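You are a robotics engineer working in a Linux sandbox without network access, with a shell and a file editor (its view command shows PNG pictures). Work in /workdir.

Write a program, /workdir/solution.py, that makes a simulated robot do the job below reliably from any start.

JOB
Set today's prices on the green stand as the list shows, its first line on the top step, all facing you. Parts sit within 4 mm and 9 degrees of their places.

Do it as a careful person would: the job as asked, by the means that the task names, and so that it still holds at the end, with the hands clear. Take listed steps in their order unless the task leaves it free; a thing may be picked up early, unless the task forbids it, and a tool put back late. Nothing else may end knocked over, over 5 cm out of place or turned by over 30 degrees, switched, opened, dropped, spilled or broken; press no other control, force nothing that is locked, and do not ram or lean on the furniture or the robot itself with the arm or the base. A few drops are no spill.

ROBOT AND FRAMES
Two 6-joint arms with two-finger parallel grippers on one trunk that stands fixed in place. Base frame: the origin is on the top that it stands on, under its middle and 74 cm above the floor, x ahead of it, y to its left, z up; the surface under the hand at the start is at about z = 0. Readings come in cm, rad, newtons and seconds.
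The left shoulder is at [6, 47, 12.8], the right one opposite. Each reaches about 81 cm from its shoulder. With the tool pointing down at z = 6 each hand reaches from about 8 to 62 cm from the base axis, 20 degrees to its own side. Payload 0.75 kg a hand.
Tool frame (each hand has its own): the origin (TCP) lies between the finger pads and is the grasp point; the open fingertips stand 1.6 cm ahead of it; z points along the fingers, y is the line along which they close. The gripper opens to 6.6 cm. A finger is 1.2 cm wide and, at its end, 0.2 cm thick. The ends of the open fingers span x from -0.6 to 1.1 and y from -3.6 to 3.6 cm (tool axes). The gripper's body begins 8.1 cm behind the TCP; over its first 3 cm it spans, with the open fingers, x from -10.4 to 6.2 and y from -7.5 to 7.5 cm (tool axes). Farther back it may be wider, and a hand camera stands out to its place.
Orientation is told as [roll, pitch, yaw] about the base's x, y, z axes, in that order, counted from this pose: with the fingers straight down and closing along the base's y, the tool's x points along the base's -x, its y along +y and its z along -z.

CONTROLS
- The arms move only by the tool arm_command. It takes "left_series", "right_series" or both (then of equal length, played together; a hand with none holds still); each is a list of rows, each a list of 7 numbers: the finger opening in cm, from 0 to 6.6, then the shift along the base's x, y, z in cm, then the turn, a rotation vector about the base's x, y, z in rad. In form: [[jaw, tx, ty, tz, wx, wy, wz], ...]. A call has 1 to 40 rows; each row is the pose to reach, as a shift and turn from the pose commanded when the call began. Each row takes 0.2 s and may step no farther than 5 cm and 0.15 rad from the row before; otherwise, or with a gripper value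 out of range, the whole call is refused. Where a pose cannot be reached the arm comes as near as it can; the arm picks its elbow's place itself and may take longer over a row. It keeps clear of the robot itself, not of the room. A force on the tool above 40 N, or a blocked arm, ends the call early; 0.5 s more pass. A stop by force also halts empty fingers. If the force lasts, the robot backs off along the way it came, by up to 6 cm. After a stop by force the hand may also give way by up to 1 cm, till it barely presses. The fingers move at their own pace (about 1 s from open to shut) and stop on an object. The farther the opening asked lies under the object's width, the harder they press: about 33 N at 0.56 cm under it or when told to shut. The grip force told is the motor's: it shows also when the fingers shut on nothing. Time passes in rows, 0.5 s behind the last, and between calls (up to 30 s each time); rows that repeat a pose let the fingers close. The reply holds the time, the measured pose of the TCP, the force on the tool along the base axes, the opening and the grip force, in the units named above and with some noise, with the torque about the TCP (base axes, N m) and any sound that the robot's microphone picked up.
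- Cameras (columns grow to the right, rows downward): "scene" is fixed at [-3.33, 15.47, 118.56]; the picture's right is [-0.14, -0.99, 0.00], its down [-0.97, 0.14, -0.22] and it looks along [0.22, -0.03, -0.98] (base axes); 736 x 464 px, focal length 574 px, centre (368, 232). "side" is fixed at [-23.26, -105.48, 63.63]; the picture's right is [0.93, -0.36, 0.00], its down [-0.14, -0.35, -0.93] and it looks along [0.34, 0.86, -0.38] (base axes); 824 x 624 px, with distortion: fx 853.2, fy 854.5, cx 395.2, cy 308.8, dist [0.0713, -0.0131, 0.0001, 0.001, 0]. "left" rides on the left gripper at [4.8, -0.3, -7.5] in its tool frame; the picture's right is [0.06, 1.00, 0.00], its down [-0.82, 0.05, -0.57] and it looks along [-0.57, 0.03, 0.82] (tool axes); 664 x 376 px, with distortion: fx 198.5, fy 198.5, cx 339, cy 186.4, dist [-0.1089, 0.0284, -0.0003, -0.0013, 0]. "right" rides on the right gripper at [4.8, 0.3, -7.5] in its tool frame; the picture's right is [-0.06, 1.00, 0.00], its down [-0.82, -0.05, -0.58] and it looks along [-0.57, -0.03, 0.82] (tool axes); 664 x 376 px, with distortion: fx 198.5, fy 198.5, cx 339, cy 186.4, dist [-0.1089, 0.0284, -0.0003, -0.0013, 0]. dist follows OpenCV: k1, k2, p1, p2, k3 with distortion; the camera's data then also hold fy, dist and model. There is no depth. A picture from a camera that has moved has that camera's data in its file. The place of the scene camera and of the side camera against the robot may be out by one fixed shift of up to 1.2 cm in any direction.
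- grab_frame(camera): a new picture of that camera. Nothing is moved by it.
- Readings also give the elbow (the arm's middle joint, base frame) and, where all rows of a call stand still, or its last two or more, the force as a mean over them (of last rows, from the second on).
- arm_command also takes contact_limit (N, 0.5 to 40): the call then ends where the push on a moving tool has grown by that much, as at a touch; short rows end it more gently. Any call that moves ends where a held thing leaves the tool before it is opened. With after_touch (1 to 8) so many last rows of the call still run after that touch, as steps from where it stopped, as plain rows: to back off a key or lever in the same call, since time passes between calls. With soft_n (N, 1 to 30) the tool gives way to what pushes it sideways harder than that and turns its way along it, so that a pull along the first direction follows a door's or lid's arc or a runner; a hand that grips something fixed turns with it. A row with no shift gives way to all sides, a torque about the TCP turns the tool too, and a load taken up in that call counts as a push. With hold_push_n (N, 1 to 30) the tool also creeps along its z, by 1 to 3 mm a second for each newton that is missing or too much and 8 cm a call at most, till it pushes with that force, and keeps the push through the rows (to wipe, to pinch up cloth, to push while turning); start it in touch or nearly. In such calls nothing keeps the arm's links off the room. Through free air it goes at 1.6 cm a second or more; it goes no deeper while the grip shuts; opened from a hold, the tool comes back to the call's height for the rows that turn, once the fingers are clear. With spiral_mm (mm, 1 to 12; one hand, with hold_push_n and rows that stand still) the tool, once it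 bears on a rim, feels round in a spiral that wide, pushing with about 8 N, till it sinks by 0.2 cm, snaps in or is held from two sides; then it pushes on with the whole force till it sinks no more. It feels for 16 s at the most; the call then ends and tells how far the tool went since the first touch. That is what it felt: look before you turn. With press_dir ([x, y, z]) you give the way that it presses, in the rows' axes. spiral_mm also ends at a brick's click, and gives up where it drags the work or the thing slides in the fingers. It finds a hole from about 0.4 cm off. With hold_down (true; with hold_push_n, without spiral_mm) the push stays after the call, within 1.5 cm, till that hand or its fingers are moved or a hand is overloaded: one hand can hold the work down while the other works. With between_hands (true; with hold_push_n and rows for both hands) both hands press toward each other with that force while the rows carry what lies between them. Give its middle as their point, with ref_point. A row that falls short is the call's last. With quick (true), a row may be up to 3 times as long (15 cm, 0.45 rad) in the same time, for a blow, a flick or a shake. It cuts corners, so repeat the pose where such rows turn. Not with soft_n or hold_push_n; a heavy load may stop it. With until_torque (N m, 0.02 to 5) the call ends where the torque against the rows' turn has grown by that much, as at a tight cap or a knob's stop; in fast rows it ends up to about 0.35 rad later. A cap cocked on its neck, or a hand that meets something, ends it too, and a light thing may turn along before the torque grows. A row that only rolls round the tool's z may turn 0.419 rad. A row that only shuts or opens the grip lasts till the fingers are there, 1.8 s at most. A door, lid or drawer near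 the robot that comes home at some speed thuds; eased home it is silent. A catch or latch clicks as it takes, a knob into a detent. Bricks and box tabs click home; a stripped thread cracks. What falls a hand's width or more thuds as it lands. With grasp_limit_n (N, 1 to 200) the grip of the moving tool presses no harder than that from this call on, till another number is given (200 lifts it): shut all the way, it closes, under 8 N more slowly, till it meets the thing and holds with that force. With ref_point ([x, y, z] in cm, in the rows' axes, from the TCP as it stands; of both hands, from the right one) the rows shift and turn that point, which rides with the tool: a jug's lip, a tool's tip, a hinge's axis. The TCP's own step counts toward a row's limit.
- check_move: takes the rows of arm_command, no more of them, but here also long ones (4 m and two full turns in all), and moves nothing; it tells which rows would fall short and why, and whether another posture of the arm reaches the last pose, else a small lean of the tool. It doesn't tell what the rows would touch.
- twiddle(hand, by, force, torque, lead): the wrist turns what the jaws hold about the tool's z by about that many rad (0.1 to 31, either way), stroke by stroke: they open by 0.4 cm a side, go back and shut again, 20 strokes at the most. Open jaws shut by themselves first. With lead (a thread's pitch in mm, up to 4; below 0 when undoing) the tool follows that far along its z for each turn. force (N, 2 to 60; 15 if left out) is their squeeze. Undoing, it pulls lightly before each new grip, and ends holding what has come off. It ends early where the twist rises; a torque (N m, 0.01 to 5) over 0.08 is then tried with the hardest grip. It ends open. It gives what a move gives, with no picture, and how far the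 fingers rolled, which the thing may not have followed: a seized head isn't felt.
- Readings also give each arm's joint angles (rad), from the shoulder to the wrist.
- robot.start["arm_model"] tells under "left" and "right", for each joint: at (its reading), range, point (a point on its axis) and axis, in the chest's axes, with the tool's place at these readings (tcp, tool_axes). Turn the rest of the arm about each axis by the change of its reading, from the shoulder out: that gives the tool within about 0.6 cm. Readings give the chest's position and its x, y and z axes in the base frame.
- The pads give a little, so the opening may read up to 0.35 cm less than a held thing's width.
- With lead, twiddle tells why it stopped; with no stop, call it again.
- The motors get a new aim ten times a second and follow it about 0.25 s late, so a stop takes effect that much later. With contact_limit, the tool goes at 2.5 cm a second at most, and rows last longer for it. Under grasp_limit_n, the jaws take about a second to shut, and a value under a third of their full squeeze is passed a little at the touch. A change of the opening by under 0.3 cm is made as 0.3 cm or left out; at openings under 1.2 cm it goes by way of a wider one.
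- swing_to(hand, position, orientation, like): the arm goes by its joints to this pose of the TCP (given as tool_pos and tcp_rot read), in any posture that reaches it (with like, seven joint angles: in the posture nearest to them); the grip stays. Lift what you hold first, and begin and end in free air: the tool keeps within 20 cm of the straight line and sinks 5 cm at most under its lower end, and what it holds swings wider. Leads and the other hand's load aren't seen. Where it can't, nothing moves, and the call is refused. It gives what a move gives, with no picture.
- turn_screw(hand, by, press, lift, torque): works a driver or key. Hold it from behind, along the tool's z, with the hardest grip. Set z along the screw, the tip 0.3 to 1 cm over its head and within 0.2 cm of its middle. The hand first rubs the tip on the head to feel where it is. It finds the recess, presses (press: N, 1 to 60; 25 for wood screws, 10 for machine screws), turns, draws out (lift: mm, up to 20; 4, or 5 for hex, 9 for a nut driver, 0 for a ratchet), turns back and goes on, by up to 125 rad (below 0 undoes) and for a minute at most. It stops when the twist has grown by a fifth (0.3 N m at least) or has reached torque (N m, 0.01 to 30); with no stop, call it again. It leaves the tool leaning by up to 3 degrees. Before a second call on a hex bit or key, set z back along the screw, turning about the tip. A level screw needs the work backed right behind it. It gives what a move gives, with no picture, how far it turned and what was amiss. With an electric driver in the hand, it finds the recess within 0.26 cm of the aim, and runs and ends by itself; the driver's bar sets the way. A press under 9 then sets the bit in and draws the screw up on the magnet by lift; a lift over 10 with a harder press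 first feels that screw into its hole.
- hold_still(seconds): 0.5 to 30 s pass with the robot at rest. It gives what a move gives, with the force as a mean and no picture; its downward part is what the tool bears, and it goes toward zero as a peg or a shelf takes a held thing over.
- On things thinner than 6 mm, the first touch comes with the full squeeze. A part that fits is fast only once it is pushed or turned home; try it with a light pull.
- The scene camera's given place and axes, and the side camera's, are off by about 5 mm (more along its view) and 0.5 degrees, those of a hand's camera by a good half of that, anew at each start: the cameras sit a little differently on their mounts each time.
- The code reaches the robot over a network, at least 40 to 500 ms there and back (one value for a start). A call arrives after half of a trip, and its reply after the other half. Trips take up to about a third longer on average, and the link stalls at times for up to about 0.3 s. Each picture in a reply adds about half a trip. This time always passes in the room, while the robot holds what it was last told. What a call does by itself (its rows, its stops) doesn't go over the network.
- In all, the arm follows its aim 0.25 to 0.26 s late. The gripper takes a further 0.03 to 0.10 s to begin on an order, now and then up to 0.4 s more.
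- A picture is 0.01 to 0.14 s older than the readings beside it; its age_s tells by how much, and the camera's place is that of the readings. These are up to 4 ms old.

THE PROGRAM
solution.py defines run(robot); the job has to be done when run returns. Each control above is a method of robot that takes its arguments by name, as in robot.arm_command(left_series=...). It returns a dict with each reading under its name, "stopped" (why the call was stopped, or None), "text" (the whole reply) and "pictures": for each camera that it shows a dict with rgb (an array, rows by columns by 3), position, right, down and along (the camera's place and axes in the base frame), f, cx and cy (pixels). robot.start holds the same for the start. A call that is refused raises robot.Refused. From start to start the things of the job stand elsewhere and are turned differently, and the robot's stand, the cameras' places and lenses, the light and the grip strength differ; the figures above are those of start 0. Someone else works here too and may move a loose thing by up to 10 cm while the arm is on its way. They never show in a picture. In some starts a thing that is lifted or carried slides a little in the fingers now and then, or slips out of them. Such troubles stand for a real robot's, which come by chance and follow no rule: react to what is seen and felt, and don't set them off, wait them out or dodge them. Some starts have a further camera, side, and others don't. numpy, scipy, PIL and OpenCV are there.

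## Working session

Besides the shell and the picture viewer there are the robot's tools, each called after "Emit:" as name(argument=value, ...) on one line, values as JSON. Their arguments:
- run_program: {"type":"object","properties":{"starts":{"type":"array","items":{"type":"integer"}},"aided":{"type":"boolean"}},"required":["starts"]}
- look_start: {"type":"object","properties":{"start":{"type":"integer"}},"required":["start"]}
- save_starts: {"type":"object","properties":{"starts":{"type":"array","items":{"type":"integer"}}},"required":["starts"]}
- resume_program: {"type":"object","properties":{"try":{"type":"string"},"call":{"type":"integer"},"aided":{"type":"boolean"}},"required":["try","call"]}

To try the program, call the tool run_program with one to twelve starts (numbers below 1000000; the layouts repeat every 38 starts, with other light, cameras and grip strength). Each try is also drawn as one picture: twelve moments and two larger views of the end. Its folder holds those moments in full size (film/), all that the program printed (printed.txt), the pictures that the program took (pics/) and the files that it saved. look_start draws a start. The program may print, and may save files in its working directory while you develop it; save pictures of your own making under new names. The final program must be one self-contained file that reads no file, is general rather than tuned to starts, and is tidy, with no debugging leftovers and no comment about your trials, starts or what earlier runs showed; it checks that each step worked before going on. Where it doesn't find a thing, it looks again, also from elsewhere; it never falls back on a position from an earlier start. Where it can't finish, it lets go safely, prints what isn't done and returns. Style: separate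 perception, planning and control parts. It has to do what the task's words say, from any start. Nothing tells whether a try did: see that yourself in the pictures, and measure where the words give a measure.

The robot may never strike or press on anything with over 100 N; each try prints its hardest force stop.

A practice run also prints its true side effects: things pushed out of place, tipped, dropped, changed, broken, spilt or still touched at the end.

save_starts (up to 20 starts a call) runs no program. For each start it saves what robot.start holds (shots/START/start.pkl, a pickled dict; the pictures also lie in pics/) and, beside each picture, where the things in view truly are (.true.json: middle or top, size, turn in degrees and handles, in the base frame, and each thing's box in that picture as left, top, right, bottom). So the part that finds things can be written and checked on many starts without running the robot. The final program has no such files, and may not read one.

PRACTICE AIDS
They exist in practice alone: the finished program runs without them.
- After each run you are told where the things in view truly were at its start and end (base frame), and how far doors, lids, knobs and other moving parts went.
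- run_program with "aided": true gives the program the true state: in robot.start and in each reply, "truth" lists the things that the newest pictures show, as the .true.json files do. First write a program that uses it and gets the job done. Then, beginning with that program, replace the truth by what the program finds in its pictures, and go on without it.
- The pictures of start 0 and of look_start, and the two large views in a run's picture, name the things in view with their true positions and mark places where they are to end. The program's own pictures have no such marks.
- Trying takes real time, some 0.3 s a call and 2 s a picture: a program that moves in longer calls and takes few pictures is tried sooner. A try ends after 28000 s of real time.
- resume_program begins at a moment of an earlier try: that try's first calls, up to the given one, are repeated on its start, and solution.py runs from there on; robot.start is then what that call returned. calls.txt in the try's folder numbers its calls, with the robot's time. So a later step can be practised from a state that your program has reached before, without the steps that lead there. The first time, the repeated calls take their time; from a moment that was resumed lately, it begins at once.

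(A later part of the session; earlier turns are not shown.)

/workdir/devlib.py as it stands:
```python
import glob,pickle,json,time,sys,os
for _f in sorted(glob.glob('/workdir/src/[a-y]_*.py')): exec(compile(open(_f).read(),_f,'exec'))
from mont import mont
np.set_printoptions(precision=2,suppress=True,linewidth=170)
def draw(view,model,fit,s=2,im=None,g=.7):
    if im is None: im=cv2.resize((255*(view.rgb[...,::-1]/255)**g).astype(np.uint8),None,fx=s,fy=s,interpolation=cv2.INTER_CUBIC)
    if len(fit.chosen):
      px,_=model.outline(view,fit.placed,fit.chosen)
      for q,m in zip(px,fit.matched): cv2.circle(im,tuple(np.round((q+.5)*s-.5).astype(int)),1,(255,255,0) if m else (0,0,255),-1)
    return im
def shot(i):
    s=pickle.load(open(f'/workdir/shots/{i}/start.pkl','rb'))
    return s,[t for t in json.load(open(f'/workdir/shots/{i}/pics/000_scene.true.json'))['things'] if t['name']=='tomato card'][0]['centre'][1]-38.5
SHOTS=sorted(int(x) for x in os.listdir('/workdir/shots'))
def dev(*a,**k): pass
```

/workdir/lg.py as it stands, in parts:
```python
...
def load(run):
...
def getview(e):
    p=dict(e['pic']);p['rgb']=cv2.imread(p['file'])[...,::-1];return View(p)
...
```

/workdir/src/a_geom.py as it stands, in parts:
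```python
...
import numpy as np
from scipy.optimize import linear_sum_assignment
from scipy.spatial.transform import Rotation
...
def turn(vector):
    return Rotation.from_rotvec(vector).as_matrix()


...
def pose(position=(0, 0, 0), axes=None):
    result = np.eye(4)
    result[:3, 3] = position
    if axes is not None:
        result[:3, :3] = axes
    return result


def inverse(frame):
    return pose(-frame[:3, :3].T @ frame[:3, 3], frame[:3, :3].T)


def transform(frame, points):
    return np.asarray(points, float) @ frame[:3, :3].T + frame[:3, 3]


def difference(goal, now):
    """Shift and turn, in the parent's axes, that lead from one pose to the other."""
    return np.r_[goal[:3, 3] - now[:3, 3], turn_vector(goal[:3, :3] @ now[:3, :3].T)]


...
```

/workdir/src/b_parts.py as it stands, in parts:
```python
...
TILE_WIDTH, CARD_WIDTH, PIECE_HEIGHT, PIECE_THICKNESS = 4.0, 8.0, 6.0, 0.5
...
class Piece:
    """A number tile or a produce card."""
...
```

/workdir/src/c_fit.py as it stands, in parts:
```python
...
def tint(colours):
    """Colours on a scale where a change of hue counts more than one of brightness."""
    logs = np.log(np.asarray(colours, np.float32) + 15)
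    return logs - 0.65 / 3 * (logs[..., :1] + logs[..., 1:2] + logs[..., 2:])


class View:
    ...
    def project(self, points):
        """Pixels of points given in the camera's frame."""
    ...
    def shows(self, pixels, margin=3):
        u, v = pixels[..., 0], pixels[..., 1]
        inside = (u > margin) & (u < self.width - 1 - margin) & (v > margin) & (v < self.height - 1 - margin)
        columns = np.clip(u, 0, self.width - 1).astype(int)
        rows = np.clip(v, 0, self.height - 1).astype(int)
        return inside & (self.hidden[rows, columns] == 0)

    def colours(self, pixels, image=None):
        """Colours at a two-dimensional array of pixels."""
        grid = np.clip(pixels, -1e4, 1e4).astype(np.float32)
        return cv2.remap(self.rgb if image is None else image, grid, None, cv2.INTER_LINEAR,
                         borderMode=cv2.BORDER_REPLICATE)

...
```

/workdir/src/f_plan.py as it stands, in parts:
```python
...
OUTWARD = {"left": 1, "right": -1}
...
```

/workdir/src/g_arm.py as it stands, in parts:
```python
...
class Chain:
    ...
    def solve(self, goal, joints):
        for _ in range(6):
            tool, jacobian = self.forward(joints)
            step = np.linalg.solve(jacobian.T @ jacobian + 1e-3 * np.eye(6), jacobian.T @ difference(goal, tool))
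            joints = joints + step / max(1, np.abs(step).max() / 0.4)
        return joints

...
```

View /workdir/v/a.png

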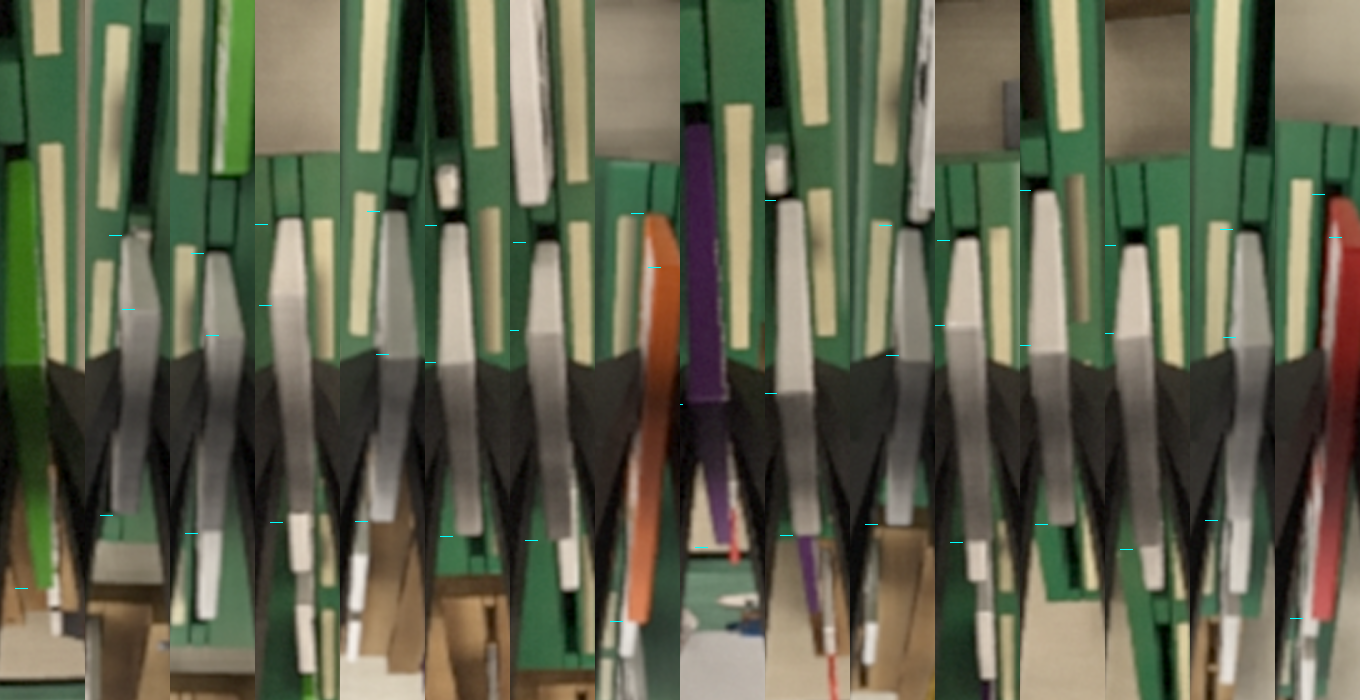

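```bash
cd /workdir && cat > src/d_piece.py <<'E'


# =============================================================================
# Perception: one piece, seen edge-on by the hand that is at it
# =============================================================================

STAYED = np.array([0.12, 0.06, 0.012])
SLID = np.array([0.6, 0.6, 0.15])
PIECE_PIVOT = np.array([0, 0, 4.0])


def rim_breaks(view, placed, rim):
    """Where the colour changes along a line on a piece's rim: rays in the piece's axes, and strengths."""
    dense = np.vstack([np.linspace(first, last, 60, endpoint=False) for first, last in zip(rim, rim[1:])])
    lengths = np.r_[0, np.cumsum(np.linalg.norm(np.diff(view.project(transform(placed, dense)), axis=0), axis=1))]
    even = np.stack([np.interp(np.arange(0, lengths[-1] + 8, 0.5), lengths, column) for column in dense.T], 1)
    pixels = view.project(transform(placed, even[:, None] + np.outer(np.linspace(-0.12, 0.12, 5), [1, 0, 0])))
    profile = gaussian_filter1d(view.colours(pixels).mean(1), 1.2, axis=0)
    slope = np.linalg.norm(np.gradient(profile, axis=0), axis=1)
    tints = tint(profile)
    peaks = np.flatnonzero((slope >= maximum_filter1d(slope, 9)) & view.shows(pixels[:, 2], 1))
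    peaks = peaks[(peaks >= 8) & (peaks < len(slope) - 8)]
    sharp, broad = (tints[peaks + reach] - tints[peaks - reach] for reach in (4, 8))
    strength = np.minimum(np.linalg.norm(sharp, axis=1), np.linalg.norm(2 * sharp - broad, axis=1))
    keep = np.sort(np.argsort(-strength)[:min(10, np.sum(strength > 0.035))])
    return even[peaks[keep]] - inverse(placed)[:3, 3], strength[keep]


def match_corners(view, piece, placed):
    """Shift and turn a piece in its own plane till its three corners in sight lie on breaks of colour.

    Gives the new pose, the number of corners found and whether the piece has left the given pose.
    """
    eye = inverse(placed)[:3, 3]
    near = np.sign(view_side(placed)) * piece.width / 2
    corners = np.array([[0, near, 0], [0, near, PIECE_HEIGHT], [0, -near, PIECE_HEIGHT]])
    rays, strength = rim_breaks(view, placed, corners + [[0, 0, 0], [0, 0, 0], [0, -2.5 * np.sign(near), 0]])
E
cat > src/d_piece.py <<'E'


# =============================================================================
# Perception: one piece, seen edge-on by the hand that is at it
# =============================================================================

STAYED = np.array([0.12, 0.06, 0.012])
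SLID = np.array([0.6, 0.6, 0.15])
PIECE_PIVOT = np.array([0, 0, 4.0])


def rim_breaks(view, placed, rim):
    """Where the colour changes along a line on a piece's rim: the points, and how strongly."""
    dense = np.vstack([np.linspace(first, last, 60, endpoint=False) for first, last in zip(rim, rim[1:])])
    lengths = np.r_[0, np.cumsum(np.linalg.norm(np.diff(view.project(transform(placed, dense)), axis=0), axis=1))]
    even = np.stack([np.interp(np.arange(0, lengths[-1] + 4, 0.5), lengths, column) for column in dense.T], 1)
    pixels = view.project(transform(placed, even[:, None] + np.outer(np.linspace(-0.12, 0.12, 5), [1, 0, 0])))
    profile = gaussian_filter1d(view.colours(pixels).mean(1), 1.2, axis=0)
    slope = np.linalg.norm(np.gradient(profile, axis=0), axis=1)
    peaks = np.flatnonzero((slope >= maximum_filter1d(slope, 9)) & view.shows(pixels[:, 2], 1))
    peaks = peaks[(peaks >= 8) & (peaks < len(slope) - 8)]
    sharp, broad = (tint(profile[peaks + reach]) - tint(profile[peaks - reach]) for reach in (4, 8))
    strength = np.minimum(np.linalg.norm(sharp, axis=1), np.linalg.norm(2 * sharp - broad, axis=1))
    keep = np.sort(np.argsort(-strength)[:min(10, np.sum(strength > 0.035))])
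    return even[peaks[keep]], strength[keep]


def match_corners(view, piece, placed, near):
    """Move a piece in its own plane till its three corners in sight lie on breaks of colour.

    near is the sign of y at the camera's end. Gives the pose, the number of corners found and
    whether the piece has slid away from the given pose.
    """
    eye, end = inverse(placed)[:3, 3], near * piece.width / 2
    corners = np.array([[0, end, 0], [0, end, PIECE_HEIGHT], [0, -end, PIECE_HEIGHT]])
    beyond = np.array([0, 2.5 * near, 0])
    breaks, strength = rim_breaks(view, placed, [corners[0] + beyond, *corners, corners[2] - beyond])
    evidence = np.minimum(strength / 0.05, 4)

    def bearings(points):
        return view.focal[1] * np.arctan2(points[:, 1] - eye[1], eye[2] - points[:, 2])

    def moved(step):
        return pose(PIECE_PIVOT + [0, *step[:2]], turn([step[2], 0, 0])) @ pose(-PIECE_PIVOT)

    def slopes(step):
        return np.stack([bearings(transform(moved(step + 1e-3 * axis), corners))
                         - bearings(transform(moved(step), corners)) for axis in np.eye(3)], 1) / 1e-3

    seen, expected, jacobian = bearings(breaks), bearings(corners), slopes(np.zeros(3))
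    best = (-np.inf,)
    for used, (spread, odds) in itertools.product(([0, 1, 2], [0, 2], [0, 1], [1, 2]), ((STAYED, 0), (SLID, -2))):
        cover = (jacobian[used] * spread ** 2) @ jacobian[used].T + 0.6 ** 2 * np.eye(len(used))
        stiffness, price = np.linalg.inv(cover), 0.5 * np.log(np.linalg.det(cover)) - odds
        for chosen in map(list, itertools.combinations(range(len(seen)), len(used))):
            gap = seen[chosen] - expected[used]
            inside = evidence[chosen[0]:chosen[-1] + 1].sum() - evidence[chosen].sum()
            score = np.sum(2 + 0.6 * evidence[chosen]) - 1.5 * inside - 0.5 * gap @ stiffness @ gap - price
            if score > best[0]:
                best = (score, used, chosen, spread)
    if best[0] < -3:
        return placed, 0, False
    _, used, chosen, spread = best
    step = np.zeros(3)
    for _ in range(4):
        jacobian = slopes(step)[used]
        gap = seen[chosen] - bearings(transform(moved(step), corners))[used] + jacobian @ step
        step = np.linalg.solve(jacobian.T @ jacobian + np.diag(0.6 ** 2 / spread ** 2), jacobian.T @ gap)
    return placed @ moved(step), len(used), spread is SLID
E
sed -i 's/^from scipy.optimize/from scipy.ndimage import gaussian_filter1d, maximum_filter1d\nfrom scipy.optimize/' src/a_geom.py
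cat > t22.py <<'E'
from lg import *
L=load('006_start0');rng=np.random.default_rng(0);R={};t=time.time();n=0
for i,(k,e) in enumerate(L):
    if k=='move': hold=None;mv=e;key=(i,e['side'],e['dst'],int(e['lean']));R[key]=[[],[]]
    if k=='held':
        if hold is None: j=e['jump'];hold=e['fit']['placed']@inverse(pose(j[:3],turn(j[3:])))
        v=getview(e);pc=Piece(4 if mv['dst'][1] else 8);o=OUTWARD[mv['side']]
        d=difference(inverse(hold)@e['fit']['placed'],np.eye(4))*[1,0,0,0,1,1];h=hold@pose(d[:3],turn(d[3:]))
        P,c,sl=match_corners(v,pc,h,o);d=difference(inverse(h)@P,np.eye(4));R[key][0].append((d[1],d[2],np.degrees(d[3]),c,sl))
        for _ in range(3):
            s=rng.uniform(-1,1,3)*[.5,.6,.15];h2=h@pose([0,s[0],4+s[1]],turn([s[2],0,0]))@pose([0,0,-4])
            Q,c,sl=match_corners(v,pc,h2,o);d=difference(inverse(P)@Q,np.eye(4));R[key][1].append((d[1],d[2],np.degrees(d[3]),c,sl));n+=1
for k,(a,b) in R.items():
    a,b=np.array(a),np.array(b);print(k,a.mean(0),a[:,:3].std(0),'|',np.median(abs(b[:,:3]),0),b[:,3:].mean(0),'bad %.2f'%np.mean((abs(b[:,0])>.15)|(abs(b[:,1])>.4)))
print((time.time()-t)/n)
E
python t22.py
```

```text
(37, 'right', (0, 0), 21) [ 0.02 -0.01  0.34  2.58  0.  ] [0.02 0.01 0.13] | [0.16 0.26 1.76] [2.14 0.56] bad 0.58
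(135, 'left', (0, 2), 0) [ 0.01 -0.02 -0.27  2.27  0.07] [0.08 0.03 1.14] | [0.21 0.28 5.  ] [2.   0.51] bad 0.64
(250, 'left', (0, 1), 0) [-0.   -0.01  0.01  2.36  0.  ] [0.02 0.01 0.25] | [0.03 0.14 1.71] [2.18 0.76] bad 0.39
(342, 'right', (0, 3), 0) [-0.09 -0.04  0.29  2.58  0.  ] [0.06 0.02 0.47] | [0.05 0.26 1.11] [2.19 0.64] bad 0.42
(445, 'left', (1, 3), 12) [-0.03 -0.02  0.48  3.    0.  ] [0.01 0.01 0.12] | [0.06 0.11 0.44] [2.5  0.56] bad 0.39
(548, 'right', (1, 1), 9) [-0.   -0.01 -0.32  2.89  0.  ] [0.06 0.02 0.31] | [0.11 0.24 0.92] [2.61 0.59] bad 0.50
(681, 'right', (1, 2), 0) [ 0.03 -0.01 -0.3   2.4   0.  ] [0.04 0.02 0.12] | [0.1  0.35 0.99] [2.04 0.6 ] bad 0.64
(802, 'left', (1, 0), 0) [-0.05 -0.   -0.49  2.65  0.  ] [0.04 0.02 0.29] | [0.28 0.23 3.71] [2.12 0.57] bad 0.65
(930, 'right', (2, 0), 33) [-0.   -0.02  0.07  2.45  0.  ] [0.02 0.02 0.22] | [0.1  0.17 2.44] [2.   0.55] bad 0.42
(1021, 'right', (2, 1), 18) [-0.   -0.    0.14  2.6   0.  ] [0.01 0.01 0.12] | [0.13 0.23 1.43] [2.47 0.7 ] bad 0.50
(1107, 'left', (2, 2), 9) [-0.09 -0.03  0.11  2.91  0.  ] [0.03 0.02 0.2 ] | [0.06 0.11 0.53] [2.55 0.67] bad 0.30
(1199, 'right', (2, 3), 0) [-0.03 -0.01 -0.54  2.86  0.  ] [0.02 0.01 0.1 ] | [0.03 0.05 0.35] [2.57 0.62] bad 0.43
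(1318, 'right', (3, 2), 12) [ 0.03 -0.   -0.57  2.62  0.  ] [0.04 0.02 0.29] | [0.1  0.27 1.23] [2.13 0.46] bad 0.49
(1431, 'right', (3, 3), 0) [ 0.06 -0.05 -0.11  2.64  0.  ] [0.08 0.04 0.66] | [0.04 0.11 0.19] [2.67 0.67] bad 0.27
(1533, 'left', (3, 1), 6) [-0.09 -0.02  0.41  2.58  0.  ] [0.01 0.03 0.06] | [0.06 0.3  0.87] [2.36 0.64] bad 0.33
(1630, 'left', (3, 0), 0) [-0.09 -0.01  0.3   2.73  0.  ] [0.02 0.02 0.12] | [0.3  0.3  3.55] [2.03 0.3 ] bad 0.82
0.013722361200224093
```

```bash
cd /workdir && python - <<'E'
s=open('src/d_piece.py').read()
s=s.replace('''            inside = evidence[chosen[0]:chosen[-1] + 1].sum() - evidence[chosen].sum()
            score = np.sum(2 + 0.6 * evidence[chosen]) - 1.5 * inside - 0.5 * gap @ stiffness @ gap - price
''','''            ends = expected + (jacobian * spread ** 2) @ jacobian[used].T @ stiffness @ gap
            inside = np.abs(2 * seen - ends[0] - ends[2]) < abs(ends[2] - ends[0]) - 3
            inside[chosen] = False
            score = (np.sum(CORNER_ODDS[used] + 0.6 * evidence[chosen]) - 1.2 * evidence[inside].sum()
                     - 0.5 * gap @ stiffness @ gap - price)
''').replace("PIECE_PIVOT = ","CORNER_ODDS = np.array([6.0, 2.5, 5.0])\nPIECE_PIVOT = ",1).replace("best[0] < -3","best[0] < 0")
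open('src/d_piece.py','w').write(s)
E
python t22.py; cat > t23.py <<'E'
from lg import *
L=load('006_start0')
for i,(k,e) in enumerate(L):
    if k=='move': hold=None;mv=e;n=0
    if k=='held':
        if hold is None: j=e['jump'];hold=e['fit']['placed']@inverse(pose(j[:3],turn(j[3:])))
        n+=1
        if n!=5: continue
        v=getview(e);w=(2 if mv['dst'][1] else 4);o=OUTWARD[mv['side']]
        d=difference(inverse(hold)@e['fit']['placed'],np.eye(4))*[1,0,0,0,1,1];h=hold@pose(d[:3],turn(d[3:]))
        c=np.array([[0,o*w,0],[0,o*w,6],[0,-o*w,6.]]);b=np.array([0,2.5*o,0])
        p,s=rim_breaks(v,h,[c[0]+b,*c,c[2]-b])
        print(v.project(transform(h,c))[:,1].round(0),' '.join('%d:%.2f'%x for x in zip(v.project(transform(h,p))[:,1].round(),s)))
E
python t23.py
```

```text
(37, 'right', (0, 0), 21) [ 0.1  -0.05  0.62  3.    0.08] [0.22 0.1  0.67] | [0.03 0.02 0.17] [2.89 0.75] bad 0.25
(135, 'left', (0, 2), 0) [ 0.03 -0.01 -0.6   2.4   0.13] [0.11 0.13 1.53] | [0.04 0.28 2.71] [2.42 0.6 ] bad 0.40
(250, 'left', (0, 1), 0) [-0.01 -0.02 -0.07  2.45  0.  ] [0.04 0.01 0.35] | [0.02 0.09 0.92] [2.42 0.76] bad 0.30
(342, 'right', (0, 3), 0) [-0.09 -0.06  0.25  2.92  0.  ] [0.06 0.02 0.45] | [0.03 0.06 0.19] [2.92 0.78] bad 0.22
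(445, 'left', (1, 3), 12) [-0.03 -0.02  0.48  3.    0.  ] [0.01 0.01 0.12] | [0.02 0.06 0.28] [3.   0.78] bad 0.22
(548, 'right', (1, 1), 9) [ 0.04 -0.04 -0.09  3.    0.06] [0.19 0.1  0.94] | [0.02 0.05 0.26] [3.   0.83] bad 0.28
(681, 'right', (1, 2), 0) [ 0.01 -0.06 -0.65  3.    0.07] [0.05 0.12 1.16] | [0.02 0.07 0.28] [2.93 0.78] bad 0.31
(802, 'left', (1, 0), 0) [-0.06 -0.   -0.57  2.94  0.  ] [0.04 0.02 0.37] | [0.05 0.08 2.98] [2.94 0.8 ] bad 0.41
(930, 'right', (2, 0), 33) [ 0.25 -0.1   0.55  3.    0.18] [0.51 0.18 0.95] | [0.03 0.06 0.43] [2.76 0.67] bad 0.24
(1021, 'right', (2, 1), 18) [ 0.18 -0.09  0.88  3.    0.3 ] [0.32 0.14 1.3 ] | [0.01 0.01 0.14] [3.   0.87] bad 0.10
(1107, 'left', (2, 2), 9) [-0.09 -0.03  0.12  3.    0.  ] [0.03 0.01 0.19] | [0.05 0.08 0.13] [3.   0.79] bad 0.12
(1199, 'right', (2, 3), 0) [-0.03 -0.02 -0.55  3.    0.  ] [0.02 0.02 0.11] | [0.02 0.03 0.2 ] [2.98 0.86] bad 0.24
(1318, 'right', (3, 2), 12) [ 0.05 -0.02 -0.5   3.    0.  ] [0.08 0.02 0.46] | [0.02 0.05 0.26] [2.97 0.82] bad 0.10
(1431, 'right', (3, 3), 0) [ 0.08 -0.12 -0.15  3.    0.18] [0.13 0.11 0.66] | [0.03 0.09 0.15] [2.97 0.88] bad 0.00
(1533, 'left', (3, 1), 6) [-0.09 -0.04  0.47  2.83  0.  ] [0.01 0.03 0.11] | [0.05 0.14 0.42] [2.89 0.81] bad 0.19
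(1630, 'left', (3, 0), 0) [-0.1  -0.01  0.18  3.    0.  ] [0.04 0.04 0.32] | [0.3  0.29 2.34] [3.   0.82] bad 0.64
0.02098599798311063
[ 64. 147. 235.] 15:0.21 25:0.23 57:0.69 64:0.56 146:0.33 153:0.06 156:0.07 203:0.06 235:0.40 244:0.24
[ 94. 123. 205.] 81:0.09 86:0.29 90:0.15 94:0.12 123:0.05 126:0.05 199:0.05 205:0.27 217:0.36 232:0.63
[101. 133. 213.] 63:0.07 69:0.88 101:0.92 157:0.04 166:0.06 212:0.23
[ 89. 122. 209.] 61:0.36 87:0.74 118:0.06 186:0.04 196:0.06 205:0.49 228:0.38 242:0.24
[ 84. 141. 208.] 44:0.05 51:0.04 56:0.10 63:0.50 76:0.44 84:0.79 143:0.31 158:0.05 208:0.58 232:0.10
[ 90. 144. 214.] 55:0.31 66:0.41 83:1.02 89:1.24 145:0.24 208:0.09 214:0.89 222:0.36 229:0.53 238:0.53
[ 96. 131. 216.] 81:0.55 88:0.51 97:0.87 106:0.07 133:0.16 186:0.06 215:0.30 235:0.94 243:0.07 248:0.08
[ 85. 106. 248.] 51:0.04 64:0.28 86:0.45 105:0.25 114:0.04 192:0.04 198:0.04 248:0.43 262:0.20 267:0.10
[ 50. 161. 218.] 3:0.22 35:0.04 40:0.65 49:0.44 56:0.04 160:0.34 176:0.06 217:0.41 220:0.79 223:0.64
[ 80. 157. 214.] 43:0.11 52:0.18 58:0.31 63:0.06 76:0.52 80:1.07 156:0.29 209:0.05 214:0.53 232:0.07
[ 90. 142. 209.] 70:0.08 73:0.06 76:0.06 87:0.72 91:0.85 144:0.31 192:0.04 209:0.49 215:0.13 234:0.09
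[ 96. 130. 217.] 61:0.12 66:0.17 91:0.75 95:1.32 131:0.19 216:0.38 232:0.26 244:0.28
[ 76. 138. 209.] 47:0.10 55:0.20 70:0.48 76:1.02 141:0.29 194:0.04 200:0.04 209:0.70 225:0.05
[ 98. 133. 219.] 57:0.06 61:0.16 65:0.20 90:0.63 98:1.18 134:0.18 218:0.34 235:0.89 239:0.21 249:0.30
[ 91. 135. 208.] 52:0.05 61:0.23 88:0.64 93:1.04 138:0.10 191:0.04 206:0.04 217:0.04 236:0.10
[ 77.  94. 247.] 44:0.04 50:0.37 71:0.24 79:0.56 98:0.43 118:0.04 162:0.04 248:0.41 254:0.20 264:0.11
```

```bash
cd /workdir && python - <<'E'
s=open('src/d_piece.py').read()
s=s.replace("1.2 * evidence[inside].sum()","25 * strength[inside].sum()")
s=s.replace("            if score > best[0]:","            if 1 in used:\n                score -= 25 * max(strength[chosen[used.index(1)]] - 0.45, 0)\n            if score > best[0]:")
open('src/d_piece.py','w').write(s)
s=open('t22.py').read()
s=s.replace("        v=getview(e)","        if L[i+1][1]['at'][2,3]-mv['seat'][2,3]<1.2 and L[i-1][1]['name']=='green stand': continue\n        v=getview(e)")
s=s.replace("c,sl));n+=1","c,sl));n+=1\n            if (abs(d[1])>.15 or abs(d[2])>.4) and n%5==0: print(i,s,d[1:4],c,sl)")
open('t22.py','w').write(s)
E
python t22.py
```

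```text
161 [ 0.43 -0.46  0.07] [-0.12 -0.81  0.02] 3 True
172 [ 0.3   0.51 -0.07] [ 0.06  0.49 -0.07] 2 False
198 [ 0.32 -0.1   0.1 ] [-0.2  -0.11 -0.02] 3 True
291 [-0.43 -0.52  0.11] [-0.04 -0.51  0.11] 2 False
410 [ 0.17 -0.16 -0.05] [ 0.2  -1.06 -0.02] 3 True
583 [-0.02 -0.29 -0.1 ] [ 0.16 -0.55 -0.03] 3 True
641 [-0.36 -0.58 -0.02] [ 0.13 -0.54 -0.03] 3 True
647 [ 0.01 -0.37  0.08] [-0.22  0.09 -0.02] 3 True
712 [-0.19 -0.32  0.05] [ 0.09 -0.49 -0.01] 3 True
755 [-0.14  0.5   0.08] [ 0.08 -0.53 -0.02] 3 True
865 [0.23 0.08 0.14] [-0.38 -0.24 -0.05] 3 True
877 [-0.38  0.42 -0.07] [-0.37 -0.26 -0.05] 3 True
883 [ 0.49  0.5  -0.06] [ 0.43  0.43 -0.06] 3 False
895 [-0.49 -0.47 -0.1 ] [-0.85 -0.5  -0.09] 3 False
1580 [ 0.08  0.38 -0.11] [ 0.18  0.71 -0.02] 3 True
1666 [-0.17  0.07 -0.13] [-0.58 -0.41 -0.08] 3 True
1687 [-0.25  0.59 -0.14] [-0.93 -0.56 -0.13] 3 True
(37, 'right', (0, 0), 21) [ 0.02 -0.01  0.37  3.    0.  ] [0.02 0.01 0.1 ] | [0.03 0.02 0.09] [2.85 0.85] bad 0.19
(135, 'left', (0, 2), 0) [-0.01 -0.01 -0.02  2.25  0.  ] [0.04 0.01 0.46] | [0.03 0.17 1.92] [2.25 0.61] bad 0.25
(250, 'left', (0, 1), 0) [ 0.   -0.02  0.04  2.38  0.  ] [0.   0.01 0.26] | [0.02 0.11 1.02] [2.33 0.83] bad 0.17
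(342, 'right', (0, 3), 0) [-0.12 -0.06  0.04  2.89  0.  ] [0.01 0.01 0.08] | [0.02 0.06 0.09] [2.89 0.78] bad 0.19
(445, 'left', (1, 3), 12) [-0.02 -0.02  0.48  3.    0.  ] [0.01 0.01 0.13] | [0.02 0.05 0.21] [3.   0.85] bad 0.00
(548, 'right', (1, 1), 9) [ 0.02 -0.03 -0.21  3.    0.07] [0.16 0.1  0.72] | [0.02 0.04 0.28] [3.   0.81] bad 0.26
(681, 'right', (1, 2), 0) [ 0.02 -0.03 -0.31  3.    0.  ] [0.01 0.03 0.08] | [0.02 0.07 0.38] [2.97 0.79] bad 0.31
(802, 'left', (1, 0), 0) [-0.04 -0.   -0.44  2.93  0.  ] [0.01 0.01 0.24] | [0.05 0.11 3.07] [2.98 0.79] bad 0.43
(930, 'right', (2, 0), 33) [ 0.01 -0.03  0.07  3.    0.  ] [0.02 0.03 0.27] | [0.02 0.03 0.14] [2.92 0.88] bad 0.08
(1021, 'right', (2, 1), 18) [ 0.07 -0.04  0.42  3.    0.14] [0.17 0.09 0.58] | [0.01 0.01 0.11] [3.   0.86] bad 0.00
(1107, 'left', (2, 2), 9) [-0.1  -0.03  0.04  3.    0.  ] [0.01 0.01 0.14] | [0.03 0.07 0.14] [3.   0.88] bad 0.00
(1199, 'right', (2, 3), 0) [-0.03 -0.02 -0.52  3.    0.  ] [0.01 0.01 0.03] | [0.01 0.03 0.21] [3.   0.82] bad 0.06
(1318, 'right', (3, 2), 12) [ 0.02 -0.01 -0.72  3.    0.  ] [0.01 0.   0.04] | [0.01 0.03 0.22] [3.   0.87] bad 0.07
(1431, 'right', (3, 3), 0) [ 0.02 -0.07 -0.46  3.    0.  ] [0.01 0.01 0.09] | [0.04 0.09 0.15] [2.96 0.88] bad 0.04
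(1533, 'left', (3, 1), 6) [-0.09 -0.03  0.5   2.78  0.  ] [0.   0.03 0.11] | [0.06 0.13 0.3 ] [2.89 0.85] bad 0.26
(1630, 'left', (3, 0), 0) [-0.08 -0.02  0.35  3.    0.  ] [0.01 0.02 0.08] | [0.02 0.06 0.12] [3.   0.92] bad 0.33
0.01977596617048713
```

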